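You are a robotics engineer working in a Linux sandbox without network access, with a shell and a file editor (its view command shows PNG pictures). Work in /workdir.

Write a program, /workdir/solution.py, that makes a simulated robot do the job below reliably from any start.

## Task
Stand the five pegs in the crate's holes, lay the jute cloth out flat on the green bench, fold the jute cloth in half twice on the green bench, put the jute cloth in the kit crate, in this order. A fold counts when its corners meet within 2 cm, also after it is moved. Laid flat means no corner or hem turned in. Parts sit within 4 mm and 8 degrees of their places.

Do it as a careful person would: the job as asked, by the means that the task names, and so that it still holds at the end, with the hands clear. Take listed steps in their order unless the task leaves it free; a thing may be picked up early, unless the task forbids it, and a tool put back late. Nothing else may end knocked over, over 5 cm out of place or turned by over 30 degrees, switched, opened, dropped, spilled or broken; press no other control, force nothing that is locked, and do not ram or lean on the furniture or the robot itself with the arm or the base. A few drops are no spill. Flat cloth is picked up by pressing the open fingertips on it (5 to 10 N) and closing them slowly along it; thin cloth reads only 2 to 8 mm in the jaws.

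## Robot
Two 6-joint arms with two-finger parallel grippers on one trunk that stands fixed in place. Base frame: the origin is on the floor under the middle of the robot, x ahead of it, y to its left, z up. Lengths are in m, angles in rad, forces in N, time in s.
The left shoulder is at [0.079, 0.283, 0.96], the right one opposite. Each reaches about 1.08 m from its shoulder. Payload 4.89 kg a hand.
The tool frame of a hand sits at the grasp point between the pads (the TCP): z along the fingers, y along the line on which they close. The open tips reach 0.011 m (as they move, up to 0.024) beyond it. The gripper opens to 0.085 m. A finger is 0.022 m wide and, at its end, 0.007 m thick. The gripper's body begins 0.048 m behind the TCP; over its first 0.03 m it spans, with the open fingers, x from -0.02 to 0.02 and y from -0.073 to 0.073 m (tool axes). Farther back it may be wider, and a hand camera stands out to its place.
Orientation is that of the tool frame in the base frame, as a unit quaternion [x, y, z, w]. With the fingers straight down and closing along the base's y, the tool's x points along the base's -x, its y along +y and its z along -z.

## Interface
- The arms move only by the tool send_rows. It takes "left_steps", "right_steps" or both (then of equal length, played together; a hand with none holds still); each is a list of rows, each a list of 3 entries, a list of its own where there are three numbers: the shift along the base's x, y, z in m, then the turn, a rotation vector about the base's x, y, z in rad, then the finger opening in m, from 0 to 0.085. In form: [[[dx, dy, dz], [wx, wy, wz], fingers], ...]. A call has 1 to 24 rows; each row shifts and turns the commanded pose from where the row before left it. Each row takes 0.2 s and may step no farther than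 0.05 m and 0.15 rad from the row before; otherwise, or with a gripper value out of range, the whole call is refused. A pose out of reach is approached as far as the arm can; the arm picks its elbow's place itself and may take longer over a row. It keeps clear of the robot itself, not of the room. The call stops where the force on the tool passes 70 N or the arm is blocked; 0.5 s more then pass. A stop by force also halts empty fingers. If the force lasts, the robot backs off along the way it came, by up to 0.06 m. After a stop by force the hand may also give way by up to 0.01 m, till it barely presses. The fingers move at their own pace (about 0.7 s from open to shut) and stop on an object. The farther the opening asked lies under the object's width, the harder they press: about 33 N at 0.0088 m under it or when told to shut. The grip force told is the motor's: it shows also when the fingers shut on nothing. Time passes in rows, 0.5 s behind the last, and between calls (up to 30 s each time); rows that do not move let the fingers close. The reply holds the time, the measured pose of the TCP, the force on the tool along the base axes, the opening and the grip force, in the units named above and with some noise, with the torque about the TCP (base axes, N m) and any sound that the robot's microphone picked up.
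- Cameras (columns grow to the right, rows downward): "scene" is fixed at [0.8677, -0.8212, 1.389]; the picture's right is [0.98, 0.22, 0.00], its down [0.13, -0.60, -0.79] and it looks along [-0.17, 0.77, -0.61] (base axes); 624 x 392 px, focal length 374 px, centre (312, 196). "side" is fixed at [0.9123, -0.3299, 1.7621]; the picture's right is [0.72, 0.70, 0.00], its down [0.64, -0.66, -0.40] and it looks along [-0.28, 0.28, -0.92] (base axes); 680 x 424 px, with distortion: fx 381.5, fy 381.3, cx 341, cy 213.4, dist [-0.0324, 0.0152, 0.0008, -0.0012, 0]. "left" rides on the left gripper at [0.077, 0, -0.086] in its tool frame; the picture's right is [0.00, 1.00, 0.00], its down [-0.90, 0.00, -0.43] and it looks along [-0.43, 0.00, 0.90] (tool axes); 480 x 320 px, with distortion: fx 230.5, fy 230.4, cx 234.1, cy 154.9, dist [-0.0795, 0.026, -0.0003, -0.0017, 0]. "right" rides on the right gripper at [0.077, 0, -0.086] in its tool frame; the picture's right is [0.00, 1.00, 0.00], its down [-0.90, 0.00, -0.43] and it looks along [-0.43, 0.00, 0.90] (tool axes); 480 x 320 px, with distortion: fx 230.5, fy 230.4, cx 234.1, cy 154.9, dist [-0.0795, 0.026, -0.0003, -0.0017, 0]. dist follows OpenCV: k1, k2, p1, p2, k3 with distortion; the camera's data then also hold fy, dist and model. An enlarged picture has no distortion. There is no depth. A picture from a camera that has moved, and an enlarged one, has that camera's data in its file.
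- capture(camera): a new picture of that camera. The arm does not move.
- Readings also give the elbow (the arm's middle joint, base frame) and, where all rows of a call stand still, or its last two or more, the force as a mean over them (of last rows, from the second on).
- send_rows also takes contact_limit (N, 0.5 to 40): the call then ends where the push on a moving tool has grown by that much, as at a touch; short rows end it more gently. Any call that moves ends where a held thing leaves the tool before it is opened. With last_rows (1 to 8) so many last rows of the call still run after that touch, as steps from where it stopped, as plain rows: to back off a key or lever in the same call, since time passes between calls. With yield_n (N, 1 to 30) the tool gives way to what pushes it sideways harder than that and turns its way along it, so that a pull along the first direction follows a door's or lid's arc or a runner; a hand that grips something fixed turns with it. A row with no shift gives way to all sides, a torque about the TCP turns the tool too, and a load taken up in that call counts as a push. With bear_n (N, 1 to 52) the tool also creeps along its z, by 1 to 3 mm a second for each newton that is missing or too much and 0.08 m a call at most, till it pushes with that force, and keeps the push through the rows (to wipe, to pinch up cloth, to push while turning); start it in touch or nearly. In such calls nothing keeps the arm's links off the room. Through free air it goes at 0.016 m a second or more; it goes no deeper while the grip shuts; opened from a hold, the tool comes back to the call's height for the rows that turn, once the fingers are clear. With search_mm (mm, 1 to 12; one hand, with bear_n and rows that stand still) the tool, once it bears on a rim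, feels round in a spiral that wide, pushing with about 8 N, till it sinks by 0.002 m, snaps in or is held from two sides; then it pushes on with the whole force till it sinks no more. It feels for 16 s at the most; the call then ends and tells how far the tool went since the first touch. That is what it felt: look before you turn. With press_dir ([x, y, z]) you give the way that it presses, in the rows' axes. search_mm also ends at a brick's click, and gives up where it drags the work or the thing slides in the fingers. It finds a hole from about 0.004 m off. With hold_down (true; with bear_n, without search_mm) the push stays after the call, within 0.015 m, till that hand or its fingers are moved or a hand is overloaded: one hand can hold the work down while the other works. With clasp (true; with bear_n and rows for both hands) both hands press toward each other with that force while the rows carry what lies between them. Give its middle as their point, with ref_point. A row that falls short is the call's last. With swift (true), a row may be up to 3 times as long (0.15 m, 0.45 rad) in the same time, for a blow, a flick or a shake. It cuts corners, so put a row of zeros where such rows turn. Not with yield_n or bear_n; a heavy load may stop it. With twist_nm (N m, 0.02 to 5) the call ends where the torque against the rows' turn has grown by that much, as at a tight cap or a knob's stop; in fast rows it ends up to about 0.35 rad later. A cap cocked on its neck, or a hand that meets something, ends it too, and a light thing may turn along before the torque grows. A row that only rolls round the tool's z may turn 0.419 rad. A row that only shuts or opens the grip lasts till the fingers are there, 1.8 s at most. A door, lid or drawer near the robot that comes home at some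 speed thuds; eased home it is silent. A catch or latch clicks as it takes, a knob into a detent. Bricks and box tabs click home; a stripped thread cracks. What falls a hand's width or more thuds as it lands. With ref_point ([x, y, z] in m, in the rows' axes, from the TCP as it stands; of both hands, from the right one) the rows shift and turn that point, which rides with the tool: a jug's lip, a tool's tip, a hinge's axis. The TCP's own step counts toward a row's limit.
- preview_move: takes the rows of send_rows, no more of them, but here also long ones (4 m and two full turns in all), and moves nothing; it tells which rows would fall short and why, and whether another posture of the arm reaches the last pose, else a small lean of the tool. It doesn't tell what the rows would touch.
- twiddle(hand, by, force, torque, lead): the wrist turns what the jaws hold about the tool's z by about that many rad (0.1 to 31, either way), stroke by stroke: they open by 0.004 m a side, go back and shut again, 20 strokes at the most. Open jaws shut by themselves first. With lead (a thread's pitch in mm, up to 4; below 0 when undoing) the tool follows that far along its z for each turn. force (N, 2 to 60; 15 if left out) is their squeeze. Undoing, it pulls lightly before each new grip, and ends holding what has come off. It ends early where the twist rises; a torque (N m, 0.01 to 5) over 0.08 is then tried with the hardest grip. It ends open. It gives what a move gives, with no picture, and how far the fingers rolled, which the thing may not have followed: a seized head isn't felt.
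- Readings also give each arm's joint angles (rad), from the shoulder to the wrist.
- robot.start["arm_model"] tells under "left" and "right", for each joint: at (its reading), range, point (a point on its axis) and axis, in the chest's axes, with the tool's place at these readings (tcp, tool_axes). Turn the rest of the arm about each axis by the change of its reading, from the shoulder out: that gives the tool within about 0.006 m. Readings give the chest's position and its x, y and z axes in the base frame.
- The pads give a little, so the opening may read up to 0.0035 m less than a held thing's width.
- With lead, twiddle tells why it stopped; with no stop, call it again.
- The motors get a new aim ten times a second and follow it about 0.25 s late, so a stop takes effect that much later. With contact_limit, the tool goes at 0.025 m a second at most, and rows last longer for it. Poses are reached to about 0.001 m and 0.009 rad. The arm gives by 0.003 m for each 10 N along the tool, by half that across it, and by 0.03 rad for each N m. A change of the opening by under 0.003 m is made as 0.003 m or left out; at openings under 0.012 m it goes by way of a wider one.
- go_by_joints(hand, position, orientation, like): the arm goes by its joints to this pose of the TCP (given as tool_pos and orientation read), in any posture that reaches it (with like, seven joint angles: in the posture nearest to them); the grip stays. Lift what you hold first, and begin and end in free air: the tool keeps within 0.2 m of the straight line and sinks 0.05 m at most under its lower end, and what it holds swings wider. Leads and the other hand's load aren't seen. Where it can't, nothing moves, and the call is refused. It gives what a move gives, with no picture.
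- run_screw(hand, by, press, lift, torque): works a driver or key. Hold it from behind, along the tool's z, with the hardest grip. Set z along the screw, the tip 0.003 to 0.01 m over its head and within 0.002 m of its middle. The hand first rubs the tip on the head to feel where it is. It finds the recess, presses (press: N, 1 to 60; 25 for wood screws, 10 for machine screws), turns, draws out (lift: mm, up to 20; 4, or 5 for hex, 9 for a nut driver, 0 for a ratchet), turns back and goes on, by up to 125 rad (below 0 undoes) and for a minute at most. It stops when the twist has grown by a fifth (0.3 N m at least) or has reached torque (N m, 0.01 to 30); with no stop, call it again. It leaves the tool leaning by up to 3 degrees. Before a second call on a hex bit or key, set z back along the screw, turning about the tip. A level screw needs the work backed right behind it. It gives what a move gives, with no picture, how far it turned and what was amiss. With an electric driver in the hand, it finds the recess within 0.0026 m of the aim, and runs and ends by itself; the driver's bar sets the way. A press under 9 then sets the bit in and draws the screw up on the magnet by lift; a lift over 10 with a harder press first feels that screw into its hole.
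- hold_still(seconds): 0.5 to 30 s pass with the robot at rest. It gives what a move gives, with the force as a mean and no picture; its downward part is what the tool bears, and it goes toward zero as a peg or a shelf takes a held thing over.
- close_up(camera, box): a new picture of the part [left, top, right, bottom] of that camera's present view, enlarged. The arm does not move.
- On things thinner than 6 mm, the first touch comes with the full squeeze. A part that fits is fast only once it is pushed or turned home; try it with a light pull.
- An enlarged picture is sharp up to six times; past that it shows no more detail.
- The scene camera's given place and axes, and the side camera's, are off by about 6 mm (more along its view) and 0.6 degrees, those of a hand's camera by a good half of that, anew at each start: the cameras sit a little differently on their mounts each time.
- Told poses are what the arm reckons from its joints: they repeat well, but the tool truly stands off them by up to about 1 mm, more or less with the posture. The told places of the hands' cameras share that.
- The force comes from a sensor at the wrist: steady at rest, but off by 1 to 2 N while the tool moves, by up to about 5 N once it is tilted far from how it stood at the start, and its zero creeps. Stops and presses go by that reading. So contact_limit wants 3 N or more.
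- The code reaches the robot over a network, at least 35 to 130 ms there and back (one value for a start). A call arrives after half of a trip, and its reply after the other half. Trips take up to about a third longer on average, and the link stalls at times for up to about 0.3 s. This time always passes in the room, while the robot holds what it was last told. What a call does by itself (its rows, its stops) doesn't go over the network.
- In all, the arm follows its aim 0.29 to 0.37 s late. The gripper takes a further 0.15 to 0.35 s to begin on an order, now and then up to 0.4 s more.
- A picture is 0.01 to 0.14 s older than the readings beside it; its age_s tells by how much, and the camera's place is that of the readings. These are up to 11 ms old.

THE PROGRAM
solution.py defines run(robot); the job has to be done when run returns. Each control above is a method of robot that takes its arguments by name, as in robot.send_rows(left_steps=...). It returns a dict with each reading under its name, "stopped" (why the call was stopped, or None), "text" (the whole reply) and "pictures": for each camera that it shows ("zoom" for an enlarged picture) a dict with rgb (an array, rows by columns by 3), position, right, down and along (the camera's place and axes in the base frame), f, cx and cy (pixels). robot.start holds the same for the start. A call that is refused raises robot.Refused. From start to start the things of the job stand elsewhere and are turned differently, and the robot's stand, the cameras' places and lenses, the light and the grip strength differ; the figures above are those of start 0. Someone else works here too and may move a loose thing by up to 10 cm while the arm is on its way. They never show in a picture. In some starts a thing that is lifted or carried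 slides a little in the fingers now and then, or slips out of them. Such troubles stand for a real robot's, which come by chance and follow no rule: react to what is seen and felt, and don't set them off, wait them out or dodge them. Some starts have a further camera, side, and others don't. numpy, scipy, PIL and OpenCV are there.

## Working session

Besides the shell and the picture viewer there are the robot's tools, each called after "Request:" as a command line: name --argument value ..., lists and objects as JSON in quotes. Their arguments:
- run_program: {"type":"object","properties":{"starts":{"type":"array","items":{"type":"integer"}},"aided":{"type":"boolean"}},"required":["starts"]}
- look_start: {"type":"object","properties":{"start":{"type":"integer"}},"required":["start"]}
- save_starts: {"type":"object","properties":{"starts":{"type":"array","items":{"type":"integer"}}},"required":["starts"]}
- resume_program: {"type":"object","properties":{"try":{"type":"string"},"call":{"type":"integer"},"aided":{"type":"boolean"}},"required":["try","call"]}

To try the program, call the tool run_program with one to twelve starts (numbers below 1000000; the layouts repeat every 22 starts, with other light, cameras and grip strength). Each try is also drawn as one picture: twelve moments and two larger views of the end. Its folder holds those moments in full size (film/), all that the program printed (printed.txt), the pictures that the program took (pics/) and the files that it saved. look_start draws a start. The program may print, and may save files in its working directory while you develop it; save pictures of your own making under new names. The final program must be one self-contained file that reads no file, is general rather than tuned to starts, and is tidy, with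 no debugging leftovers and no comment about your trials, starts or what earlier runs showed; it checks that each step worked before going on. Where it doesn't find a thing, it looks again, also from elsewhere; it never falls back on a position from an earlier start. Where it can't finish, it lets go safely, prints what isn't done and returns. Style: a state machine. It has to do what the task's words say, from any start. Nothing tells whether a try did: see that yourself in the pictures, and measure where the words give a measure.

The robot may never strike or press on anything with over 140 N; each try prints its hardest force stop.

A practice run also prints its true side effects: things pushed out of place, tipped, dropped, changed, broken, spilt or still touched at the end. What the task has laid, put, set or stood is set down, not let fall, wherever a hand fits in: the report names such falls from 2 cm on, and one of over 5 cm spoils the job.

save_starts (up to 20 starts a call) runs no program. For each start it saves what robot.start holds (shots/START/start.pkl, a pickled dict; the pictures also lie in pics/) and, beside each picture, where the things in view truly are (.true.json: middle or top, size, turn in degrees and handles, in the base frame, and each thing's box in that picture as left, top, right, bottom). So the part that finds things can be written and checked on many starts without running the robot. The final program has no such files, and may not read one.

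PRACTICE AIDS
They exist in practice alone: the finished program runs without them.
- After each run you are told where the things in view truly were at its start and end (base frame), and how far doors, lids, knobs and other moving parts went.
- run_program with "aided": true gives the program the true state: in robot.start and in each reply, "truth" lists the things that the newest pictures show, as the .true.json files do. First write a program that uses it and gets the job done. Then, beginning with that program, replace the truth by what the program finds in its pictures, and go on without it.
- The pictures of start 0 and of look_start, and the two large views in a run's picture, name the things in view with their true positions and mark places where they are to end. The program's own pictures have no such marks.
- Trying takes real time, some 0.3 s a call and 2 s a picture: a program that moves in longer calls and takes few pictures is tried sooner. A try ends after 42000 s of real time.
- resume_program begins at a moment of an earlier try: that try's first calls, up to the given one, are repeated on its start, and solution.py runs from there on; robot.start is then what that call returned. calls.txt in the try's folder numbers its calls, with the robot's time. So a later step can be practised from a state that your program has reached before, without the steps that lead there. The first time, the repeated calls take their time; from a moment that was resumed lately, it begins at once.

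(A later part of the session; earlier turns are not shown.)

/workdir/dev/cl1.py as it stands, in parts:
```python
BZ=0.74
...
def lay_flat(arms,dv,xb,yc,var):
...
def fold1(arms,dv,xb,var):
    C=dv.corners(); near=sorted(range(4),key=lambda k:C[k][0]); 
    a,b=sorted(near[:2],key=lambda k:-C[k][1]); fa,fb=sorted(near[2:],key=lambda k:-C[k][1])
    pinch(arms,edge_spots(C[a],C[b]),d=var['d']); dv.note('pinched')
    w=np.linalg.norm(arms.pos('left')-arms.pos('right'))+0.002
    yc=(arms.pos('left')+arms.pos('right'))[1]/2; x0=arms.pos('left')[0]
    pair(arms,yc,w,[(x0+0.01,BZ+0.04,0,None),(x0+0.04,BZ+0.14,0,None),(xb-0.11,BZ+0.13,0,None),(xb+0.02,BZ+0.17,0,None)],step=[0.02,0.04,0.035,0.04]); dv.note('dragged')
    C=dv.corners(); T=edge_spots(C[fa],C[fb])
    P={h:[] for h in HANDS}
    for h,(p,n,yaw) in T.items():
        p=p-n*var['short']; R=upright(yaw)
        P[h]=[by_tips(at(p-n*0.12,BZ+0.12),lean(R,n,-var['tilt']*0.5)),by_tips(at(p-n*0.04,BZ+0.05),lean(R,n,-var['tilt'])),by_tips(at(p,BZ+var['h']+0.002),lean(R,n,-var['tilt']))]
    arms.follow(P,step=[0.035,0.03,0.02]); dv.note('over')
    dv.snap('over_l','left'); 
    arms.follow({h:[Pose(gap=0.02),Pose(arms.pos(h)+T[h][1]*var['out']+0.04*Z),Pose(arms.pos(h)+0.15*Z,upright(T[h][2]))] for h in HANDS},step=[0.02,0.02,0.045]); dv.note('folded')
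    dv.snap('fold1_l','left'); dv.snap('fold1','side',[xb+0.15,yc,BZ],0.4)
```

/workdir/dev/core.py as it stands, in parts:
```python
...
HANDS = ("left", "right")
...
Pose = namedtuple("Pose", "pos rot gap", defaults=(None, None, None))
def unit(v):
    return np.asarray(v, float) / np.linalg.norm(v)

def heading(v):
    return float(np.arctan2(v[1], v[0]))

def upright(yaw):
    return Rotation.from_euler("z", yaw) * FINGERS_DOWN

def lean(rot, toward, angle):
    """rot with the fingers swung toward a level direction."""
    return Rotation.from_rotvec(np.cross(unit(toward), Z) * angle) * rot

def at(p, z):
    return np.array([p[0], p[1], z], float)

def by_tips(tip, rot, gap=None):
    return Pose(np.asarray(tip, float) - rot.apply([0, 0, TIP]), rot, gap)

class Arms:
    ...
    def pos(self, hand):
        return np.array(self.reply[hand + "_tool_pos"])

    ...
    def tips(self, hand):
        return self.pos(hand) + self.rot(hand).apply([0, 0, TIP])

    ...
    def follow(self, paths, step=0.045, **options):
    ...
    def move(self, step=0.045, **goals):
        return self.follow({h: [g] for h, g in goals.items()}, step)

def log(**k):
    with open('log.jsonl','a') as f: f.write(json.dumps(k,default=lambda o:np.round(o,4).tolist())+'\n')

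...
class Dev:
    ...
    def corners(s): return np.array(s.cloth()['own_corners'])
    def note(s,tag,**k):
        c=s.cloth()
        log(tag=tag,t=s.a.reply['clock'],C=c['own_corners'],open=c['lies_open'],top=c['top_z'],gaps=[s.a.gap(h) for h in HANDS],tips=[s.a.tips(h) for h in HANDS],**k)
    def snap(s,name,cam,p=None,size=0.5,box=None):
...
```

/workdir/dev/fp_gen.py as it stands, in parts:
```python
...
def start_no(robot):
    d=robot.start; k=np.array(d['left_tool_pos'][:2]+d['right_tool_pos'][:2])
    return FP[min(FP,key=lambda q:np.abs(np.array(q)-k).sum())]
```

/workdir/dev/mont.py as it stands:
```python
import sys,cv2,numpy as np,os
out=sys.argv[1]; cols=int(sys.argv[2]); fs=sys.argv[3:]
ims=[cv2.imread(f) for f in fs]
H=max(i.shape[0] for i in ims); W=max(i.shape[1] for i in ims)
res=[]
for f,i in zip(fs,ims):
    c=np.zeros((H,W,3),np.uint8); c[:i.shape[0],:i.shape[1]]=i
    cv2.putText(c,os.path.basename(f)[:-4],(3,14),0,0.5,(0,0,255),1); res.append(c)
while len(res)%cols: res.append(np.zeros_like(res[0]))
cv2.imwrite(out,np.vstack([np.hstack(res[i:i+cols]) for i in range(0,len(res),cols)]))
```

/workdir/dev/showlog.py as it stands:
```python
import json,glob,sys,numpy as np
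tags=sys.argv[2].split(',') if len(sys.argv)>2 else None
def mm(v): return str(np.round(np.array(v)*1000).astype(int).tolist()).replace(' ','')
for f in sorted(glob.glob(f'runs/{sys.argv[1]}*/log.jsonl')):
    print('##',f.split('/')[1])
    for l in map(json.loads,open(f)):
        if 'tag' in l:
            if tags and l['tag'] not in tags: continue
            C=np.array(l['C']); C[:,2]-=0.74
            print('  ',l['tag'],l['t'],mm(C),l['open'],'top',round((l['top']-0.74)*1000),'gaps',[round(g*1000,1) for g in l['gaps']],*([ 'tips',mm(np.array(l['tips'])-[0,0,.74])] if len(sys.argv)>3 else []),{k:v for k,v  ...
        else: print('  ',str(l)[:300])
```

```bash
cd /workdir; python3 dev/showlog.py 008 flat,dragged,folded
```

```text
## 008_start13
   {'s': 13, 'var': {'d': 0.033, 'h': 0.008, 'out': 0.01, 'tilt': 0.4, 'short': 0.02}}
   flat 24.3 [[1035,175,12],[1019,-167,19],[608,-181,6],[605,171,3]] 0.98 top 19 gaps [36.8, 36.8] 
   dragged 37.6 [[830,177,13],[813,-170,20],[609,-182,174],[609,170,167]] 0.57 top 181 gaps [2.3, 2.8] 
   folded 43.5 [[848,175,12],[821,-174,16],[817,-171,15],[829,178,15]] 0.51 top 17 gaps [20.5, 19.6] 
## 008_start2
   {'s': 2, 'var': {'d': 0.033, 'h': 0.008, 'out': 0.03, 'tilt': 0, 'short': 0.02}}
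   flat 24.6 [[1036,174,13],[1028,-175,16],[605,-182,1],[606,171,4]] 1.0 top 17 gaps [37.6, 37.6] 
   dragged 38.4 [[834,176,13],[826,-177,16],[608,-180,165],[609,171,168]] 0.58 top 181 gaps [2.4, 2.8] 
   folded 43.8 [[846,177,10],[833,-177,11],[832,-175,15],[836,175,15]] 0.5 top 17 gaps [20.4, 19.6] 
## 008_start24
   {'s': 24, 'var': {'d': 0.033, 'h': 0.018, 'out': 0.03, 'tilt': 0, 'short': 0.02}}
   flat 23.9 [[1039,175,12],[1036,-176,15],[607,-182,1],[607,173,3]] 1.0 top 15 gaps [36.7, 36.7] 
   dragged 37.2 [[836,176,10],[829,-178,15],[608,-180,166],[609,171,168]] 0.57 top 182 gaps [2.4, 2.8] 
   folded 42.5 [[843,176,4],[837,-178,3],[842,-176,12],[840,175,16]] 0.52 top 18 gaps [20.3, 19.6] 
## 008_start25
   {'s': 25, 'var': {'d': 0.033, 'h': 0.018, 'out': 0.01, 'tilt': 0, 'short': 0.02}}
   flat 23.7 [[1039,176,11],[1037,-175,14],[608,-183,1],[607,171,3]] 1.0 top 14 gaps [36.5, 36.7] 
   dragged 36.9 [[835,175,10],[830,-179,14],[608,-181,166],[608,171,167]] 0.57 top 181 gaps [2.9, 2.9] 
   folded 42.4 [[840,175,10],[830,-179,14],[797,-177,4],[808,175,17]] 0.48 top 18 gaps [19.7, 19.7] 
## 008_start27
   {'s': 27, 'var': {'d': 0.033, 'h': 0.018, 'out': 0.03, 'tilt': 0.4, 'short': 0.02}}
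   flat 24.9 [[1042,176,11],[1040,-174,14],[610,-182,1],[610,171,3]] 1.0 top 14 gaps [37.6, 36.3] 
   dragged 38.3 [[833,176,10],[829,-178,13],[608,-181,166],[608,171,167]] 0.57 top 181 gaps [2.6, 2.3] 
   {'t': 43.3, 'odd': ['left hand out of reach, approached as far as the arm can: row 4 (row 4: joint 3 at its end (1 is at the shoulder); short by 0.017 m and 0.0 rad)', 'right hand out of reach, approached as far as the arm can: row 4 (row 4: joint 3 at its end (1 is at the shoulder); short by 0.009 
   folded 43.3 [[841,176,4],[834,-178,4],[840,-175,13],[837,176,14]] 0.52 top 18 gaps [19.5, 20.5] 
## 008_start3
   {'s': 3, 'var': {'d': 0.033, 'h': 0.008, 'out': 0.01, 'tilt': 0, 'short': 0.02}}
   {'pic': {'position': [0.6007, -0.2615, 1.0359], 'right': [-1.0, -0.0015, -0.0002], 'down': [-0.0002, -0.0068, 1.0], 'along': [-0.0015, 1.0, 0.0068], 'f': 444.1, 'cx': 226.7, 'cy': 230.5, 'age_s': 0.015}, 'p': [0.6001, 0.2499, 1.0005]}
   flat 31.6 [[1040,174,11],[1028,-175,16],[607,-183,1],[610,171,3]] 1.0 top 17 gaps [36.9, 37.2] 
   dragged 45.0 [[836,176,11],[825,-177,16],[608,-181,165],[608,170,167]] 0.57 top 181 gaps [2.3, 2.3] 
   folded 50.3 [[850,176,9],[832,-178,12],[832,-174,14],[840,175,15]] 0.5 top 18 gaps [19.5, 19.5] 
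## 008_start35
   {'s': 35, 'var': {'d': 0.033, 'h': 0.018, 'out': 0.01, 'tilt': 0.4, 'short': 0.02}}
   flat 24.6 [[1043,175,11],[1046,-174,13],[615,-188,1],[610,165,4]] 1.0 top 13 gaps [37.5, 37.2] 
   dragged 34.0 [[836,170,10],[831,-183,13],[608,-187,166],[607,165,167]] 0.57 top 181 gaps [2.5, 2.5] 
   folded 40.5 [[844,171,4],[837,-183,3],[840,-182,13],[841,171,14]] 0.52 top 18 gaps [20.4, 20.4] 
## 008_start5
   {'s': 5, 'var': {'d': 0.033, 'h': 0.008, 'out': 0.03, 'tilt': 0.4, 'short': 0.02}}
   flat 24.5 [[1030,179,16],[1042,-173,15],[614,-189,1],[606,164,3]] 1.0 top 16 gaps [36.7, 36.7] 
   dragged 37.7 [[829,169,16],[831,-184,15],[609,-187,166],[609,164,167]] 0.58 top 181 gaps [2.9, 2.4] 
   {'t': 42.5, 'odd': ['left hand out of reach, approached as far as the arm can: row 4 (row 4: joint 3 at its end (1 is at the shoulder); short by 0.01 m and 0.0 rad)', 'right hand out of reach, approached as far as the arm can: row 4 (row 4: joint 3 at its end (1 is at the shoulder); short by 0.009 m
   folded 42.5 [[838,169,10],[837,-184,9],[832,-182,18],[828,170,16]] 0.51 top 18 gaps [19.7, 19.7] 
```

```bash
cd /workdir; python3 dev/mont.py pics/m.png 3 runs/008_start3/grip.png runs/008_start35/flat.png runs/008_start13/flat.png runs/008_start35/over_l.png runs/008_start35/fold1.png runs/008_start13/fold1.png
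```

```text
(no output)
```

View /workdir/pics/m.png

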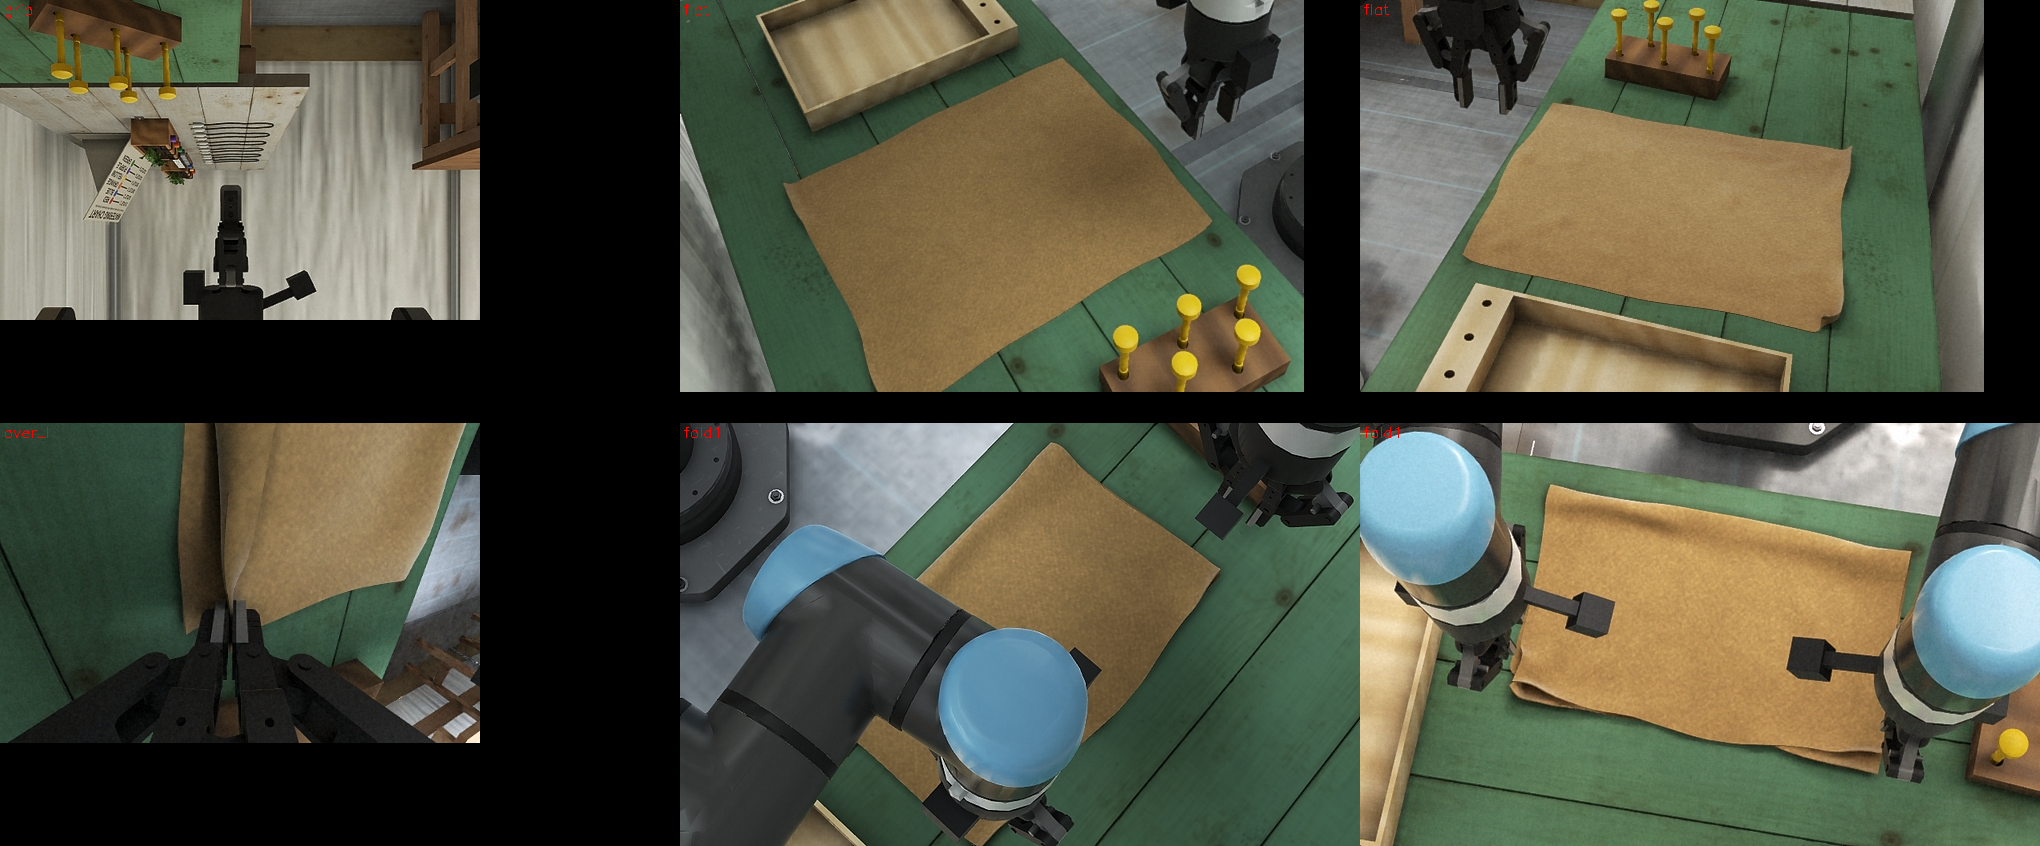

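```bash
cd /workdir; sed -i 's/(xb-0.11,BZ+0.13,0,None),(xb+0.02,BZ+0.17,0,None)/(xb-0.125,BZ+0.13,0,None),(xb+0.01,BZ+0.17,0,None)/; s/    dv.snap(.over_l.,.left.); $//; s/dv.snap(.fold1_l.,.left.); //; s/    dv.snap(.flat.,.scene.*//' dev/cl1.py
cat >> dev/cl1.py <<'E'

def pinch2(arms, spots, force=9, high=0.05):
    """spots: hand -> (edge point, inward direction, rot, d, o)"""
    goal={h:by_tips(at(p+n*(d-o)/2,BZ+0.007),R,d+o) for h,(p,n,R,d,o) in spots.items()}
    arms.follow({h:[Pose(g.pos+high*Z,g.rot,g.gap),g] for h,g in goal.items()},step=[0.045,0.025])
    arms.follow({h:[Pose()]*5+[Pose(gap=g.gap/2),Pose(gap=0.0),Pose()] for h,g in goal.items()},bear_n=force)

def side_of(C,sg):
    k=np.argsort(sg*-C[:,1])[:2]; return C[k]

def fold2(arms,dv,var):
    C=dv.corners(); Lc,Rc=side_of(C,1),side_of(C,-1)
    n=unit(at(Rc.mean(0)-Lc.mean(0),0)); e=np.cross(Z,n); yaw=heading(e)
    def ends(P,sg):
        out=P[np.argmin(sg*P@n)]@n; far=(P@e).min()
        return n*out+e*(far-0.015), n*out+e*((P@e).mean()-0.213+0.016), np.ptp(P@n)
    F,N,spread=ends(Lc,1); d=var['d2']+spread; tn=0.3
    RN=lean(upright(yaw),e,tn); RF=upright(yaw)
    arms.move(left=Pose(at(F,BZ+0.13),RF),right=Pose(at(N-0.08*e+0.15*n,BZ+0.15),RN))
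    if var['seq']:
        arms.move(left=Pose(at(F-0.1*n+0.03*e,BZ+0.15),RF))
        pinch2(arms,{'right':(N,n,RF,d,0.004)})
        arms.move(right=by_tips(arms.tips('right')+0.006*Z,RN))
        C=dv.corners(); F,_,spread=ends(side_of(C,1),1)
        pinch2(arms,{'left':(F,n,RF,var['d2']+spread,0.004)})
    else:
        pinch2(arms,{'left':(F,n,RF,d,0.004),'right':(N,n,RN,d,0.004)})
    dv.note('pinched2')
    T={h:at(arms.tips(h),BZ) for h in HANDS}; R={'left':RF,'right':RN}
    arms.follow({h:[by_tips(T[h]+n*a+Z*z,R[h]) for a,z in ((0.01,0.04),(0.03,0.115),(-0.03,0.115),(0.09,0.145))] for h in HANDS},step=[0.02,0.035,0.03,0.035]); dv.note('dragged2')
    dv.snap('a_drag2','scene',[0.72,0.05,0.8],0.35)
    C=dv.corners(); Rc=C[np.argsort(C[:,1])[:2]]
    F2,N2,_=ends(Rc,-1); T={'left':F2-n*0.02,'right':F2-n*0.02+(T['right']-T['left'])}
    R={'left':lean(RF,e,0.15),'right':lean(RF,e,0.45)}
    arms.follow({h:[by_tips(at(T[h]-n*a,BZ+z),R[h]) for a,z in ((0.10,0.10),(0.04,0.05),(0,0.022))] for h in HANDS},step=[0.035,0.03,0.02]); dv.note('over2')
    arms.follow({h:[Pose(gap=0.025),Pose(arms.pos(h)+n*0.03+0.04*Z),Pose(arms.pos(h)+0.12*Z)] for h in HANDS},step=[0.02,0.02,0.045]); dv.note('folded2')
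    arms.move(left=Pose(np.array([0.6,0.3,1.0]),upright(0)),right=Pose(np.array([0.62,-0.05,0.95]),upright(0),0.085))
    dv.snap('b_fold2','right',box=[120,40,360,200])
    return n,e

def transfer(arms,dv,n,e,var):
    C=dv.corners(); crate=np.array([0.839,-0.37,0.745]); yaw=heading(e)
    corner=n*(C@n).max()+e*(C@e).max(); a,b=0.215,0.172
    mode=var['T']; d=0.045
    if mode=='diag': off=-0.0*e; inw=-unit(n+e); d=0.05; R=upright(heading(inw)+np.pi/2)
    if mode=='cornery': off=-(0.016+np.ptp(C@e))*e; inw=-n; d+=np.ptp(C@n); R=upright(yaw)
    if mode=='side': off=-a/2*e; inw=-n; d+=np.ptp(C@n); R=upright(yaw)
    if mode=='far': off=-b/2*n; inw=-e; d+=np.ptp(C@e); R=upright(yaw+np.pi/2)
    if R.apply(X)[0]>0.3: R=Rotation.from_euler('z',np.pi)*R
    pinch2(arms,{'right':(corner+off,inw,R,d,0.004)},force=10); dv.note('pinched3')
    P=at(arms.tips('right'),BZ); mid=at(corner-a/2*e-b/2*n,BZ); back=mid-P; u=unit(back); ln=2*np.linalg.norm(back)
    end=crate+(P-mid)
    if mode=='side':
        arms.follow({'right':[by_tips(P+0.07*Z+0.02*n,R),by_tips(at(end,BZ+0.07),R),by_tips(at(end,BZ+0.02),R)]},step=[0.02,0.03,0.02])
    else:
        arms.follow({'right':[by_tips(P+0.05*Z+0.01*u,R),by_tips(P+u*ln*0.6+Z*(ln+0.0),R),by_tips(P+u*ln*0.6+Z*(ln+0.08),R),by_tips(end+u*ln*0.9+Z*(ln+0.08),R)]},step=[0.02,0.035,0.04,0.035]); dv.note('hang3')
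        arms.robot.hold_still(seconds=1)
        dv.snap('c_hang','scene',end+u*ln+0.15*Z,0.4)
        arms.follow({'right':[by_tips(end+u*ln*0.95+Z*(ln+0.03),R),by_tips(end+u*ln*0.85+Z*(ln-0.03),R),by_tips(end+u*0.03+0.05*Z,R),by_tips(end+0.015*Z,R)]},step=[0.02,0.02,0.03,0.02])
    dv.note('in')
    arms.follow({'right':[Pose(gap=0.035),Pose(arms.pos('right')+0.05*Z-0.005*u),Pose(np.array([0.76,-0.37,0.97]),upright(0),0.085)]},step=[0.02,0.02,0.045]); dv.note('done')
    dv.snap('d_done','right',box=[120,40,360,200])
E
cat > dev/e6.py <<'E'
def run(robot):
    arms=Arms(robot); dv=Dev(arms); s=start_no(robot)
    k=[3,25,2,24,13,35,5,27].index(s)
    var=dict(d=0.033,h=0.018,out=0.03,tilt=0.2,short=0.02,seq=k//4,d2=[0.033,0.042][(k+k//4)%2],T=['diag','cornery','side','far'][k%4])
    log(s=s,var=var)
    lay_flat(arms,dv,0.59,0.0,var)
    fold1(arms,dv,0.59,var)
    n,e=fold2(arms,dv,var)
    transfer(arms,dv,n,e,var)
E
cat dev/core.py dev/fp_gen.py dev/cl1.py dev/e6.py > solution.py
```

```text
(no output)
```

Request:
run_program --starts '[3,25,2,24,13,35,5,27]' --aided true

```text
start 3: the program ran to its end; ended at 99 s after 29 calls; force stops 0; side effects: none; picture: runs/009_start3/film.png
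truly, at the start (base frame, m): ground peg middle [0.691, 0.36, 0.798], turned -127.0 degrees; ground peg middle [0.749, 0.376, 0.798], turned -127.0 degrees; ground peg middle [0.749, 0.316, 0.798], turned -127.0 degrees; ground peg middle [0.806, 0.333, 0.798], turned -127.0 degrees; ground peg middle [0.806, 0.273, 0.798], turned -127.0 degrees; jute cloth middle [0.867, -0.004, 0.744], its own corners [[0.724, 0.157, 0.741], [0.723, -0.187, 0.742], [0.755, -0.087, 0.742], [0.865, 0.066, 0.743]], 56% lying open; green bench top [0.86, -0.01, 0.74], turned -90.0 degrees; kit crate top [0.839, -0.37, 0.745], turned -90.0 degrees; peg block middle [0.766, 0.336, 0.757], turned -127.0 degrees
truly, at the end (base frame, m): ground peg middle [0.691, 0.36, 0.798], turned -127.0 degrees; ground peg middle [0.749, 0.376, 0.798], turned -127.0 degrees; ground peg middle [0.749, 0.316, 0.798], turned -127.0 degrees; ground peg middle [0.806, 0.333, 0.798], turned -127.0 degrees; ground peg middle [0.806, 0.273, 0.798], turned -127.0 degrees; jute cloth middle [0.822, -0.321, 0.764], its own corners [[0.954, -0.45, 0.765], [0.863, -0.232, 0.741], [0.808, -0.256, 0.781], [0.957, -0.453, 0.758]], 33% lying open; green bench top [0.86, -0.01, 0.74], turned -90.0 degrees; kit crate top [0.839, -0.37, 0.745], turned -90.0 degrees; kit crate middle [0.82, -0.37, 0.76], turned -90.0 degrees; peg block middle [0.766, 0.336, 0.757], turned -127.0 degrees

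start 25: the program crashed; ended at 67 s after 22 calls; force stops 0; side effects: none; picture: runs/009_start25/film.png
truly, at the start (base frame, m): ground peg middle [0.691, 0.36, 0.798], turned -127.0 degrees; ground peg middle [0.749, 0.376, 0.798], turned -127.0 degrees; ground peg middle [0.749, 0.316, 0.798], turned -127.0 degrees; ground peg middle [0.806, 0.333, 0.798], turned -127.0 degrees; ground peg middle [0.806, 0.273, 0.798], turned -127.0 degrees; jute cloth middle [0.867, -0.004, 0.744], its own corners [[0.724, 0.157, 0.741], [0.723, -0.187, 0.742], [0.755, -0.087, 0.742], [0.865, 0.066, 0.743]], 56% lying open; green bench top [0.86, -0.01, 0.74], turned -90.0 degrees; kit crate top [0.839, -0.37, 0.745], turned -90.0 degrees; kit crate middle [0.82, -0.37, 0.76], turned -90.0 degrees; peg block middle [0.766, 0.336, 0.757], turned -127.0 degrees
truly, at the end (base frame, m): ground peg middle [0.691, 0.36, 0.798], turned -127.0 degrees; ground peg middle [0.749, 0.376, 0.798], turned -127.0 degrees; ground peg middle [0.749, 0.316, 0.798], turned -127.0 degrees; ground peg middle [0.806, 0.333, 0.798], turned -127.0 degrees; ground peg middle [0.806, 0.273, 0.798], turned -127.0 degrees; jute cloth middle [0.722, -0.016, 0.747], its own corners [[0.671, 0.085, 0.752], [0.83, -0.097, 0.741], [0.837, -0.095, 0.741], [0.834, -0.124, 0.743]], 28% lying open; green bench top [0.86, -0.01, 0.74], turned -90.0 degrees; kit crate top [0.839, -0.37, 0.745], turned -90.0 degrees; peg block middle [0.766, 0.336, 0.757], turned -127.0 degrees; kit crate middle [0.82, -0.37, 0.76], turned -90.0 degrees
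Traceback (most recent call last):
  File "solution.py", line 225, in run
    transfer(arms,dv,n,e,var)
    ~~~~~~~~^^^^^^^^^^^^^^^^^
  File "solution.py", line 204, in transfer
    pinch2(arms,{'right':(corner+off,inw,R,d,0.004)},force=10); dv.note('pinched3')
    ~~~~~~^^^^^^^^^^^^^^^^^^^^^^^^^^^^^^^^^^^^^^^^^^^^^^^^^^^^
  File "solution.py", line 159, in pinch2
    arms.follow({h:[Pose(g.pos+high*Z,g.rot,g.gap),g] for h,g in goal.items()},step=[0.045,0.025])
    ~~~~~~~~~~~^^^^^^^^^^^^^^^^^^^^^^^^^^^^^^^^^^^^^^^^^^^^^^^^^^^^^^^^^^^^^^^^^^^^^^^^^^^^^^^^^^^
  File "solution.py", line 68, in follow
    self.reply = self.robot.send_rows(**{h + "_steps": r[first:first + 24] for h, r in rows.items()}, **options)
                 ~~~~~~~~~~~~~~~~~~~~^^^^^^^^^^^^^^^^^^^^^^^^^^^^^^^^^^^^^^^^^^^^^^^^^^^^^^^^^^^^^^^^^^^^^^^^^^^
Refused: 0.25660325576505233 is not a number from 0 to 0.085

start 2: the program ran to its end; ended at 80 s after 26 calls; force stops 0; side effects: none; picture: runs/009_start2/film.png
truly, at the start (base frame, m): ground peg middle [0.718, 0.284, 0.798], turned -72.0 degrees; ground peg middle [0.737, 0.34, 0.798], turned -72.0 degrees; ground peg middle [0.786, 0.306, 0.798], turned -72.0 degrees; ground peg middle [0.806, 0.363, 0.798], turned -72.0 degrees; ground peg middle [0.855, 0.328, 0.798], turned -72.0 degrees; jute cloth middle [0.778, -0.016, 0.744], its own corners [[0.634, 0.144, 0.741], [0.635, -0.2, 0.742], [0.666, -0.099, 0.742], [0.775, 0.054, 0.743]], 55% lying open; green bench top [0.86, -0.01, 0.74], turned -90.0 degrees; kit crate top [0.839, -0.37, 0.745], turned -90.0 degrees; peg block middle [0.779, 0.332, 0.757], turned -72.0 degrees; kit crate middle [0.82, -0.37, 0.76], turned -90.0 degrees
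truly, at the end (base frame, m): ground peg middle [0.718, 0.284, 0.798], turned -72.0 degrees; ground peg middle [0.737, 0.34, 0.798], turned -72.0 degrees; ground peg middle [0.786, 0.306, 0.798], turned -72.0 degrees; ground peg middle [0.806, 0.363, 0.798], turned -72.0 degrees; ground peg middle [0.855, 0.328, 0.798], turned -72.0 degrees; jute cloth middle [0.832, -0.394, 0.751], its own corners [[0.939, -0.474, 0.75], [0.936, -0.451, 0.746], [0.943, -0.451, 0.747], [0.935, -0.481, 0.753]], 25% lying open; green bench top [0.86, -0.01, 0.74], turned -90.0 degrees; kit crate top [0.839, -0.37, 0.745], turned -90.0 degrees; kit crate middle [0.82, -0.37, 0.76], turned -90.0 degrees; peg block middle [0.779, 0.332, 0.757], turned -72.0 degrees

start 24: the program ran to its end; ended at 88 s after 29 calls; force stops 0; side effects: none; picture: runs/009_start24/film.png
truly, at the start (base frame, m): ground peg middle [0.718, 0.284, 0.798], turned -72.0 degrees; ground peg middle [0.737, 0.34, 0.798], turned -72.0 degrees; ground peg middle [0.786, 0.306, 0.798], turned -72.0 degrees; ground peg middle [0.806, 0.363, 0.798], turned -72.0 degrees; ground peg middle [0.855, 0.328, 0.798], turned -72.0 degrees; jute cloth middle [0.778, -0.016, 0.744], its own corners [[0.634, 0.144, 0.741], [0.635, -0.2, 0.742], [0.666, -0.099, 0.742], [0.775, 0.054, 0.743]], 55% lying open; green bench top [0.86, -0.01, 0.74], turned -90.0 degrees; kit crate top [0.839, -0.37, 0.745], turned -90.0 degrees; peg block middle [0.779, 0.332, 0.757], turned -72.0 degrees; kit crate middle [0.82, -0.37, 0.76], turned -90.0 degrees
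truly, at the end (base frame, m): ground peg middle [0.718, 0.284, 0.798], turned -72.0 degrees; ground peg middle [0.737, 0.34, 0.798], turned -72.0 degrees; ground peg middle [0.786, 0.306, 0.798], turned -72.0 degrees; ground peg middle [0.806, 0.363, 0.798], turned -72.0 degrees; ground peg middle [0.855, 0.328, 0.798], turned -72.0 degrees; jute cloth middle [0.845, -0.359, 0.755], its own corners [[0.966, -0.442, 0.749], [0.81, -0.377, 0.747], [0.962, -0.425, 0.746], [0.961, -0.453, 0.757]], 25% lying open; green bench top [0.86, -0.01, 0.74], turned -90.0 degrees; kit crate top [0.839, -0.37, 0.745], turned -90.0 degrees; kit crate middle [0.82, -0.37, 0.76], turned -90.0 degrees; peg block middle [0.779, 0.332, 0.757], turned -72.0 degrees

start 13: the program ran to its end; ended at 97 s after 33 calls; force stops 0; side effects: peg block tipped; picture: runs/009_start13/film.png
truly, at the start (base frame, m): ground peg middle [0.676, 0.286, 0.798], turned -95.0 degrees; ground peg middle [0.717, 0.33, 0.798], turned -95.0 degrees; ground peg middle [0.748, 0.279, 0.798], turned -95.0 degrees; ground peg middle [0.788, 0.324, 0.798], turned -95.0 degrees; ground peg middle [0.82, 0.273, 0.798], turned -95.0 degrees; jute cloth middle [0.822, -0.031, 0.743], its own corners [[0.682, 0.133, 0.741], [0.675, -0.211, 0.742], [0.708, -0.111, 0.742], [0.823, 0.039, 0.743]], 55% lying open; green bench top [0.86, -0.01, 0.74], turned -90.0 degrees; kit crate top [0.839, -0.37, 0.745], turned -90.0 degrees; kit crate middle [0.82, -0.37, 0.76], turned -90.0 degrees; peg block middle [0.752, 0.306, 0.757], turned -95.0 degrees
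truly, at the end (base frame, m): ground peg middle [0.665, 0.245, 0.755], turned 173.0 degrees; ground peg middle [0.695, 0.226, 0.748], turned -150.0 degrees; ground peg middle [0.735, 0.25, 0.755], turned 169.0 degrees; ground peg middle [0.79, 0.231, 0.748], turned -178.0 degrees; ground peg middle [0.808, 0.262, 0.755], turned 168.0 degrees; jute cloth middle [0.827, -0.312, 0.765], its own corners [[0.961, -0.452, 0.76], [0.893, -0.208, 0.745], [0.896, -0.212, 0.743], [0.94, -0.451, 0.753]], 33% lying open; green bench top [0.86, -0.01, 0.74], turned -90.0 degrees; kit crate top [0.839, -0.37, 0.745], turned -90.0 degrees; kit crate middle [0.82, -0.37, 0.76], turned -90.0 degrees; peg block middle [0.733, 0.296, 0.782], turned 95.0 degrees

start 35: the program ran to its end; ended at 95 s after 33 calls; force stops 0; side effects: none; picture: runs/009_start35/film.png
truly, at the start (base frame, m): ground peg middle [0.676, 0.286, 0.798], turned -95.0 degrees; ground peg middle [0.717, 0.33, 0.798], turned -95.0 degrees; ground peg middle [0.748, 0.279, 0.798], turned -95.0 degrees; ground peg middle [0.788, 0.324, 0.798], turned -95.0 degrees; ground peg middle [0.82, 0.273, 0.798], turned -95.0 degrees; jute cloth middle [0.822, -0.031, 0.743], its own corners [[0.682, 0.133, 0.741], [0.675, -0.211, 0.742], [0.708, -0.111, 0.742], [0.823, 0.039, 0.743]], 55% lying open; green bench top [0.86, -0.01, 0.74], turned -90.0 degrees; kit crate top [0.839, -0.37, 0.745], turned -90.0 degrees; peg block middle [0.752, 0.306, 0.757], turned -95.0 degrees; kit crate middle [0.82, -0.37, 0.76], turned -90.0 degrees
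truly, at the end (base frame, m): ground peg middle [0.663, 0.31, 0.798], turned -109.0 degrees; ground peg middle [0.721, 0.429, 0.748], turned -156.0 degrees; ground peg middle [0.786, 0.473, 0.755], turned 87.0 degrees; ground peg middle [0.819, 0.466, 0.748], turned 0.0 degrees; ground peg middle [0.812, 0.302, 0.798], turned -23.0 degrees; jute cloth middle [0.835, -0.376, 0.751], its own corners [[0.942, -0.455, 0.762], [0.912, -0.435, 0.75], [0.927, -0.439, 0.753], [0.933, -0.452, 0.751]], 26% lying open; green bench top [0.86, -0.01, 0.74], turned -90.0 degrees; kit crate top [0.839, -0.37, 0.745], turned -90.0 degrees; kit crate middle [0.82, -0.37, 0.76], turned -90.0 degrees; peg block middle [0.737, 0.33, 0.757], turned -94.0 degrees

start 5: the program ran to its end; ended at 90 s after 30 calls; force stops 0; side effects: none; picture: runs/009_start5/film.png
truly, at the start (base frame, m): ground peg middle [0.826, 0.277, 0.798], turned -58.0 degrees; ground peg middle [0.83, 0.336, 0.798], turned -58.0 degrees; ground peg middle [0.887, 0.315, 0.798], turned -58.0 degrees; ground peg middle [0.891, 0.375, 0.798], turned -58.0 degrees; ground peg middle [0.947, 0.354, 0.798], turned -58.0 degrees; jute cloth middle [0.862, -0.003, 0.744], its own corners [[0.682, 0.116, 0.741], [0.769, -0.217, 0.742], [0.774, -0.111, 0.742], [0.843, 0.064, 0.743]], 56% lying open; green bench top [0.86, -0.01, 0.74], turned -90.0 degrees; kit crate top [0.839, -0.37, 0.745], turned -90.0 degrees; peg block middle [0.874, 0.338, 0.757], turned -58.0 degrees; kit crate middle [0.82, -0.37, 0.76], turned -90.0 degrees
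truly, at the end (base frame, m): ground peg middle [0.823, 0.275, 0.798], turned -57.0 degrees; ground peg middle [0.831, 0.336, 0.798], turned -58.0 degrees; ground peg middle [0.887, 0.315, 0.798], turned -58.0 degrees; ground peg middle [0.891, 0.375, 0.798], turned -58.0 degrees; ground peg middle [0.947, 0.353, 0.798], turned -58.0 degrees; jute cloth middle [0.832, -0.394, 0.755], its own corners [[0.941, -0.438, 0.754], [0.927, -0.46, 0.746], [0.937, -0.458, 0.746], [0.919, -0.484, 0.757]], 24% lying open; green bench top [0.86, -0.01, 0.74], turned -90.0 degrees; kit crate top [0.839, -0.37, 0.745], turned -90.0 degrees; kit crate middle [0.82, -0.37, 0.76], turned -90.0 degrees; peg block middle [0.874, 0.338, 0.757], turned -58.0 degrees

start 27: the program crashed; ended at 81 s after 26 calls; force stops 0; side effects: none; picture: runs/009_start27/film.png
truly, at the start (base frame, m): ground peg middle [0.826, 0.277, 0.798], turned -58.0 degrees; ground peg middle [0.83, 0.336, 0.798], turned -58.0 degrees; ground peg middle [0.887, 0.315, 0.798], turned -58.0 degrees; ground peg middle [0.891, 0.375, 0.798], turned -58.0 degrees; ground peg middle [0.947, 0.354, 0.798], turned -58.0 degrees; jute cloth middle [0.862, -0.003, 0.744], its own corners [[0.682, 0.116, 0.741], [0.769, -0.217, 0.742], [0.774, -0.111, 0.742], [0.843, 0.064, 0.743]], 56% lying open; green bench top [0.86, -0.01, 0.74], turned -90.0 degrees; kit crate top [0.839, -0.37, 0.745], turned -90.0 degrees; kit crate middle [0.82, -0.37, 0.76], turned -90.0 degrees
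truly, at the end (base frame, m): ground peg middle [0.794, 0.299, 0.798], turned -83.0 degrees; ground peg middle [0.891, 0.422, 0.748], turned -17.0 degrees; ground peg middle [0.863, 0.284, 0.798], turned -86.0 degrees; ground peg middle [0.908, 0.333, 0.798], turned -108.0 degrees; ground peg middle [0.962, 0.4, 0.748], turned -173.0 degrees; jute cloth middle [0.711, -0.012, 0.747], its own corners [[0.662, 0.082, 0.759], [0.817, -0.088, 0.741], [0.827, -0.085, 0.743], [0.822, -0.115, 0.752]], 28% lying open; green bench top [0.86, -0.01, 0.74], turned -90.0 degrees; kit crate top [0.839, -0.37, 0.745], turned -90.0 degrees; peg block middle [0.866, 0.313, 0.757], turned -93.0 degrees; kit crate middle [0.82, -0.37, 0.76], turned -90.0 degrees
Traceback (most recent call last):
  File "solution.py", line 225, in run
    transfer(arms,dv,n,e,var)
    ~~~~~~~~^^^^^^^^^^^^^^^^^
  File "solution.py", line 204, in transfer
    pinch2(arms,{'right':(corner+off,inw,R,d,0.004)},force=10); dv.note('pinched3')
    ~~~~~~^^^^^^^^^^^^^^^^^^^^^^^^^^^^^^^^^^^^^^^^^^^^^^^^^^^^
  File "solution.py", line 159, in pinch2
    arms.follow({h:[Pose(g.pos+high*Z,g.rot,g.gap),g] for h,g in goal.items()},step=[0.045,0.025])
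    ~~~~~~~~~~~^^^^^^^^^^^^^^^^^^^^^^^^^^^^^^^^^^^^^^^^^^^^^^^^^^^^^^^^^^^^^^^^^^^^^^^^^^^^^^^^^^^
  File "solution.py", line 68, in follow
    self.reply = self.robot.send_rows(**{h + "_steps": r[first:first + 24] for h, r in rows.items()}, **options)
                 ~~~~~~~~~~~~~~~~~~~~^^^^^^^^^^^^^^^^^^^^^^^^^^^^^^^^^^^^^^^^^^^^^^^^^^^^^^^^^^^^^^^^^^^^^^^^^^^
Refused: 0.21494484674193431 is not a number from 0 to 0.085
```

```bash
cd /workdir; python3 dev/showlog.py 009 folded,pinched2,dragged2,folded2,hang3,done | cut -c1-250
```

```text
## 009_start13
   {'s': 13, 'var': {'d': 0.033, 'h': 0.018, 'out': 0.03, 'tilt': 0.2, 'short': 0.02, 'seq': 1, 'd2': 0.042, 'T': 'diag'}}
   folded 43.1 [[828,178,5],[812,-174,16],[818,-173,21],[822,177,15]] 0.51 top 21 gaps [19.6, 20.5] 
   pinched2 64.8 [[814,182,1],[822,-145,11],[826,-142,16],[811,172,6]] 0.47 top 23 gaps [5.3, 8.7] 
   dragged2 68.4 [[808,91,129],[836,-63,11],[840,-60,17],[807,82,143]] 0.26 top 161 gaps [3.7, 8.7] 
   folded2 74.0 [[845,-85,3],[839,-73,1],[842,-70,2],[844,-100,5]] 0.27 top 29 gaps [25.5, 24.8] 
   hang3 87.9 [[767,-314,337],[854,-241,16],[854,-236,7],[764,-317,312]] 0.15 top 337 gaps [25.5, 2.8] 
   done 96.9 [[961,-452,20],[893,-208,5],[896,-212,3],[940,-451,13]] 0.33 top 67 gaps [25.5, 84.9] 
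## 009_start2
   {'s': 2, 'var': {'d': 0.033, 'h': 0.018, 'out': 0.03, 'tilt': 0.2, 'short': 0.02, 'seq': 0, 'd2': 0.033, 'T': 'side'}}
   folded 43.3 [[827,175,5],[821,-179,4],[822,-177,15],[824,175,14]] 0.51 top 17 gaps [19.6, 19.6] 
   pinched2 52.2 [[829,160,2],[817,-167,4],[820,-164,15],[830,161,5]] 0.49 top 19 gaps [5.2, 3.6] 
   dragged2 56.1 [[826,70,141],[821,-93,4],[823,-91,15],[828,71,143]] 0.28 top 156 gaps [5.2, 3.6] 
   folded2 61.9 [[825,-102,17],[822,-94,1],[829,-92,1],[826,-114,12]] 0.27 top 33 gaps [25.2, 24.8] 
   done 79.4 [[939,-474,10],[936,-451,6],[943,-451,7],[935,-481,13]] 0.25 top 40 gaps [25.2, 85.2] 
## 009_start24
   {'s': 24, 'var': {'d': 0.033, 'h': 0.018, 'out': 0.03, 'tilt': 0.2, 'short': 0.02, 'seq': 0, 'd2': 0.042, 'T': 'far'}}
   folded 42.3 [[827,177,4],[822,-177,4],[825,-176,13],[824,176,15]] 0.51 top 17 gaps [20.3, 19.6] 
   pinched2 55.0 [[828,157,1],[824,-158,4],[828,-157,13],[825,157,13]] 0.48 top 28 gaps [3.8, 8.0] 
   dragged2 57.9 [[826,68,138],[834,-81,4],[837,-79,13],[823,68,151]] 0.27 top 166 gaps [3.8, 3.8] 
   folded2 62.5 [[836,-108,9],[834,-88,1],[840,-87,2],[834,-114,13]] 0.28 top 36 gaps [24.8, 24.8] 
   hang3 78.4 [[806,-429,242],[783,-369,53],[802,-398,243],[820,-432,244]] 0.12 top 279 gaps [24.8, 5.6] 
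   done 88.2 [[966,-442,9],[810,-377,7],[962,-425,6],[961,-453,17]] 0.25 top 73 gaps [24.8, 84.7] 
## 009_start25
   {'s': 25, 'var': {'d': 0.033, 'h': 0.018, 'out': 0.03, 'tilt': 0.2, 'short': 0.02, 'seq': 0, 'd2': 0.042, 'T': 'cornery'}}
   folded 42.5 [[828,174,4],[822,-180,4],[825,-177,15],[825,173,16]] 0.51 top 18 gaps [19.7, 19.7] 
   pinched2 53.1 [[827,159,2],[823,-164,4],[826,-161,14],[830,157,7]] 0.48 top 21 gaps [11.3, 4.3] 
   dragged2 56.9 [[661,124,1],[830,-97,4],[833,-94,14],[828,69,143]] 0.31 top 157 gaps [10.8, 3.6] 
   folded2 62.9 [[671,85,12],[830,-97,1],[837,-95,1],[834,-124,3]] 0.28 top 38 gaps [24.7, 24.7] 
## 009_start27
   {'s': 27, 'var': {'d': 0.033, 'h': 0.018, 'out': 0.03, 'tilt': 0.2, 'short': 0.02, 'seq': 1, 'd2': 0.033, 'T': 'far'}}
   folded 43.6 [[828,176,3],[821,-178,3],[828,-175,12],[825,176,14]] 0.51 top 18 gaps [19.5, 20.5] 
   pinched2 67.7 [[821,199,2],[822,-154,3],[830,-151,11],[820,173,6]] 0.5 top 27 gaps [2.6, 4.3] 
   dragged2 71.5 [[649,117,4],[817,-88,3],[824,-84,12],[818,83,142]] 0.3 top 163 gaps [2.3, 4.3] 
   folded2 77.4 [[662,82,19],[817,-88,1],[827,-85,4],[822,-115,12]] 0.28 top 38 gaps [24.4, 25.7] 
## 009_start3
   {'s': 3, 'var': {'d': 0.033, 'h': 0.018, 'out': 0.03, 'tilt': 0.2, 'short': 0.02, 'seq': 0, 'd2': 0.033, 'T': 'diag'}}
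   folded 47.1 [[826,174,3],[823,-180,4],[825,-179,15],[824,172,16]] 0.51 top 18 gaps [19.5, 19.5] 
   pinched2 60.1 [[825,162,1],[815,-168,3],[819,-167,14],[826,161,6]] 0.49 top 21 gaps [8.3, 4.4] 
   dragged2 64.0 [[821,71,136],[820,-101,4],[823,-100,14],[823,72,142]] 0.29 top 157 gaps [8.1, 4.4] 
   folded2 69.6 [[821,-104,22],[820,-102,1],[828,-101,2],[824,-123,12]] 0.27 top 34 gaps [25.2, 25.2] 
   hang3 88.4 [[764,-316,340],[850,-245,15],[801,-240,39],[769,-311,324]] 0.14 top 340 gaps [25.2, 3.9] 
   done 98.6 [[954,-450,25],[863,-232,1],[808,-256,41],[957,-453,18]] 0.33 top 68 gaps [25.2, 85.3] 
## 009_start35
   {'s': 35, 'var': {'d': 0.033, 'h': 0.018, 'out': 0.03, 'tilt': 0.2, 'short': 0.02, 'seq': 1, 'd2': 0.033, 'T': 'cornery'}}
   folded 43.6 [[829,172,5],[822,-183,5],[822,-180,16],[824,171,14]] 0.51 top 17 gaps [20.4, 19.6] 
   {'t': 57.3, 'odd': ['heard: thud, thud']}
   pinched2 61.7 [[821,172,1],[823,-156,5],[824,-154,14],[808,171,10]] 0.48 top 27 gaps [3.9, 3.9] 
   dragged2 65.5 [[819,83,139],[823,-81,5],[824,-79,15],[806,82,148]] 0.28 top 165 gaps [3.9, 3.9] 
   folded2 71.4 [[838,-83,21],[823,-82,1],[829,-81,1],[828,-103,9]] 0.28 top 34 gaps [25.2, 24.9] 
   hang3 86.4 [[796,-339,298],[781,-326,268],[788,-327,268],[793,-328,277]] 0.09 top 300 gaps [25.2, 5.6] 
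   done 95.3 [[942,-455,22],[912,-435,10],[927,-439,13],[933,-452,11]] 0.26 top 37 gaps [25.2, 85.1] 
## 009_start5
   {'s': 5, 'var': {'d': 0.033, 'h': 0.018, 'out': 0.03, 'tilt': 0.2, 'short': 0.02, 'seq': 1, 'd2': 0.042, 'T': 'side'}}
   folded 42.4 [[829,171,2],[824,-183,3],[831,-181,11],[828,171,13]] 0.52 top 18 gaps [19.9, 19.7] 
   pinched2 63.4 [[822,164,1],[829,-155,3],[837,-151,10],[818,165,6]] 0.48 top 26 gaps [6.0, 9.6] 
   dragged2 66.4 [[822,75,138],[838,-77,3],[846,-73,10],[817,75,144]] 0.27 top 165 gaps [3.1, 9.1] 
   folded2 71.0 [[841,-99,12],[837,-86,1],[847,-83,1],[842,-112,12]] 0.27 top 34 gaps [25.2, 25.2] 
   done 89.6 [[941,-438,14],[927,-460,6],[937,-458,6],[919,-484,17]] 0.24 top 60 gaps [25.2, 84.7] 
```

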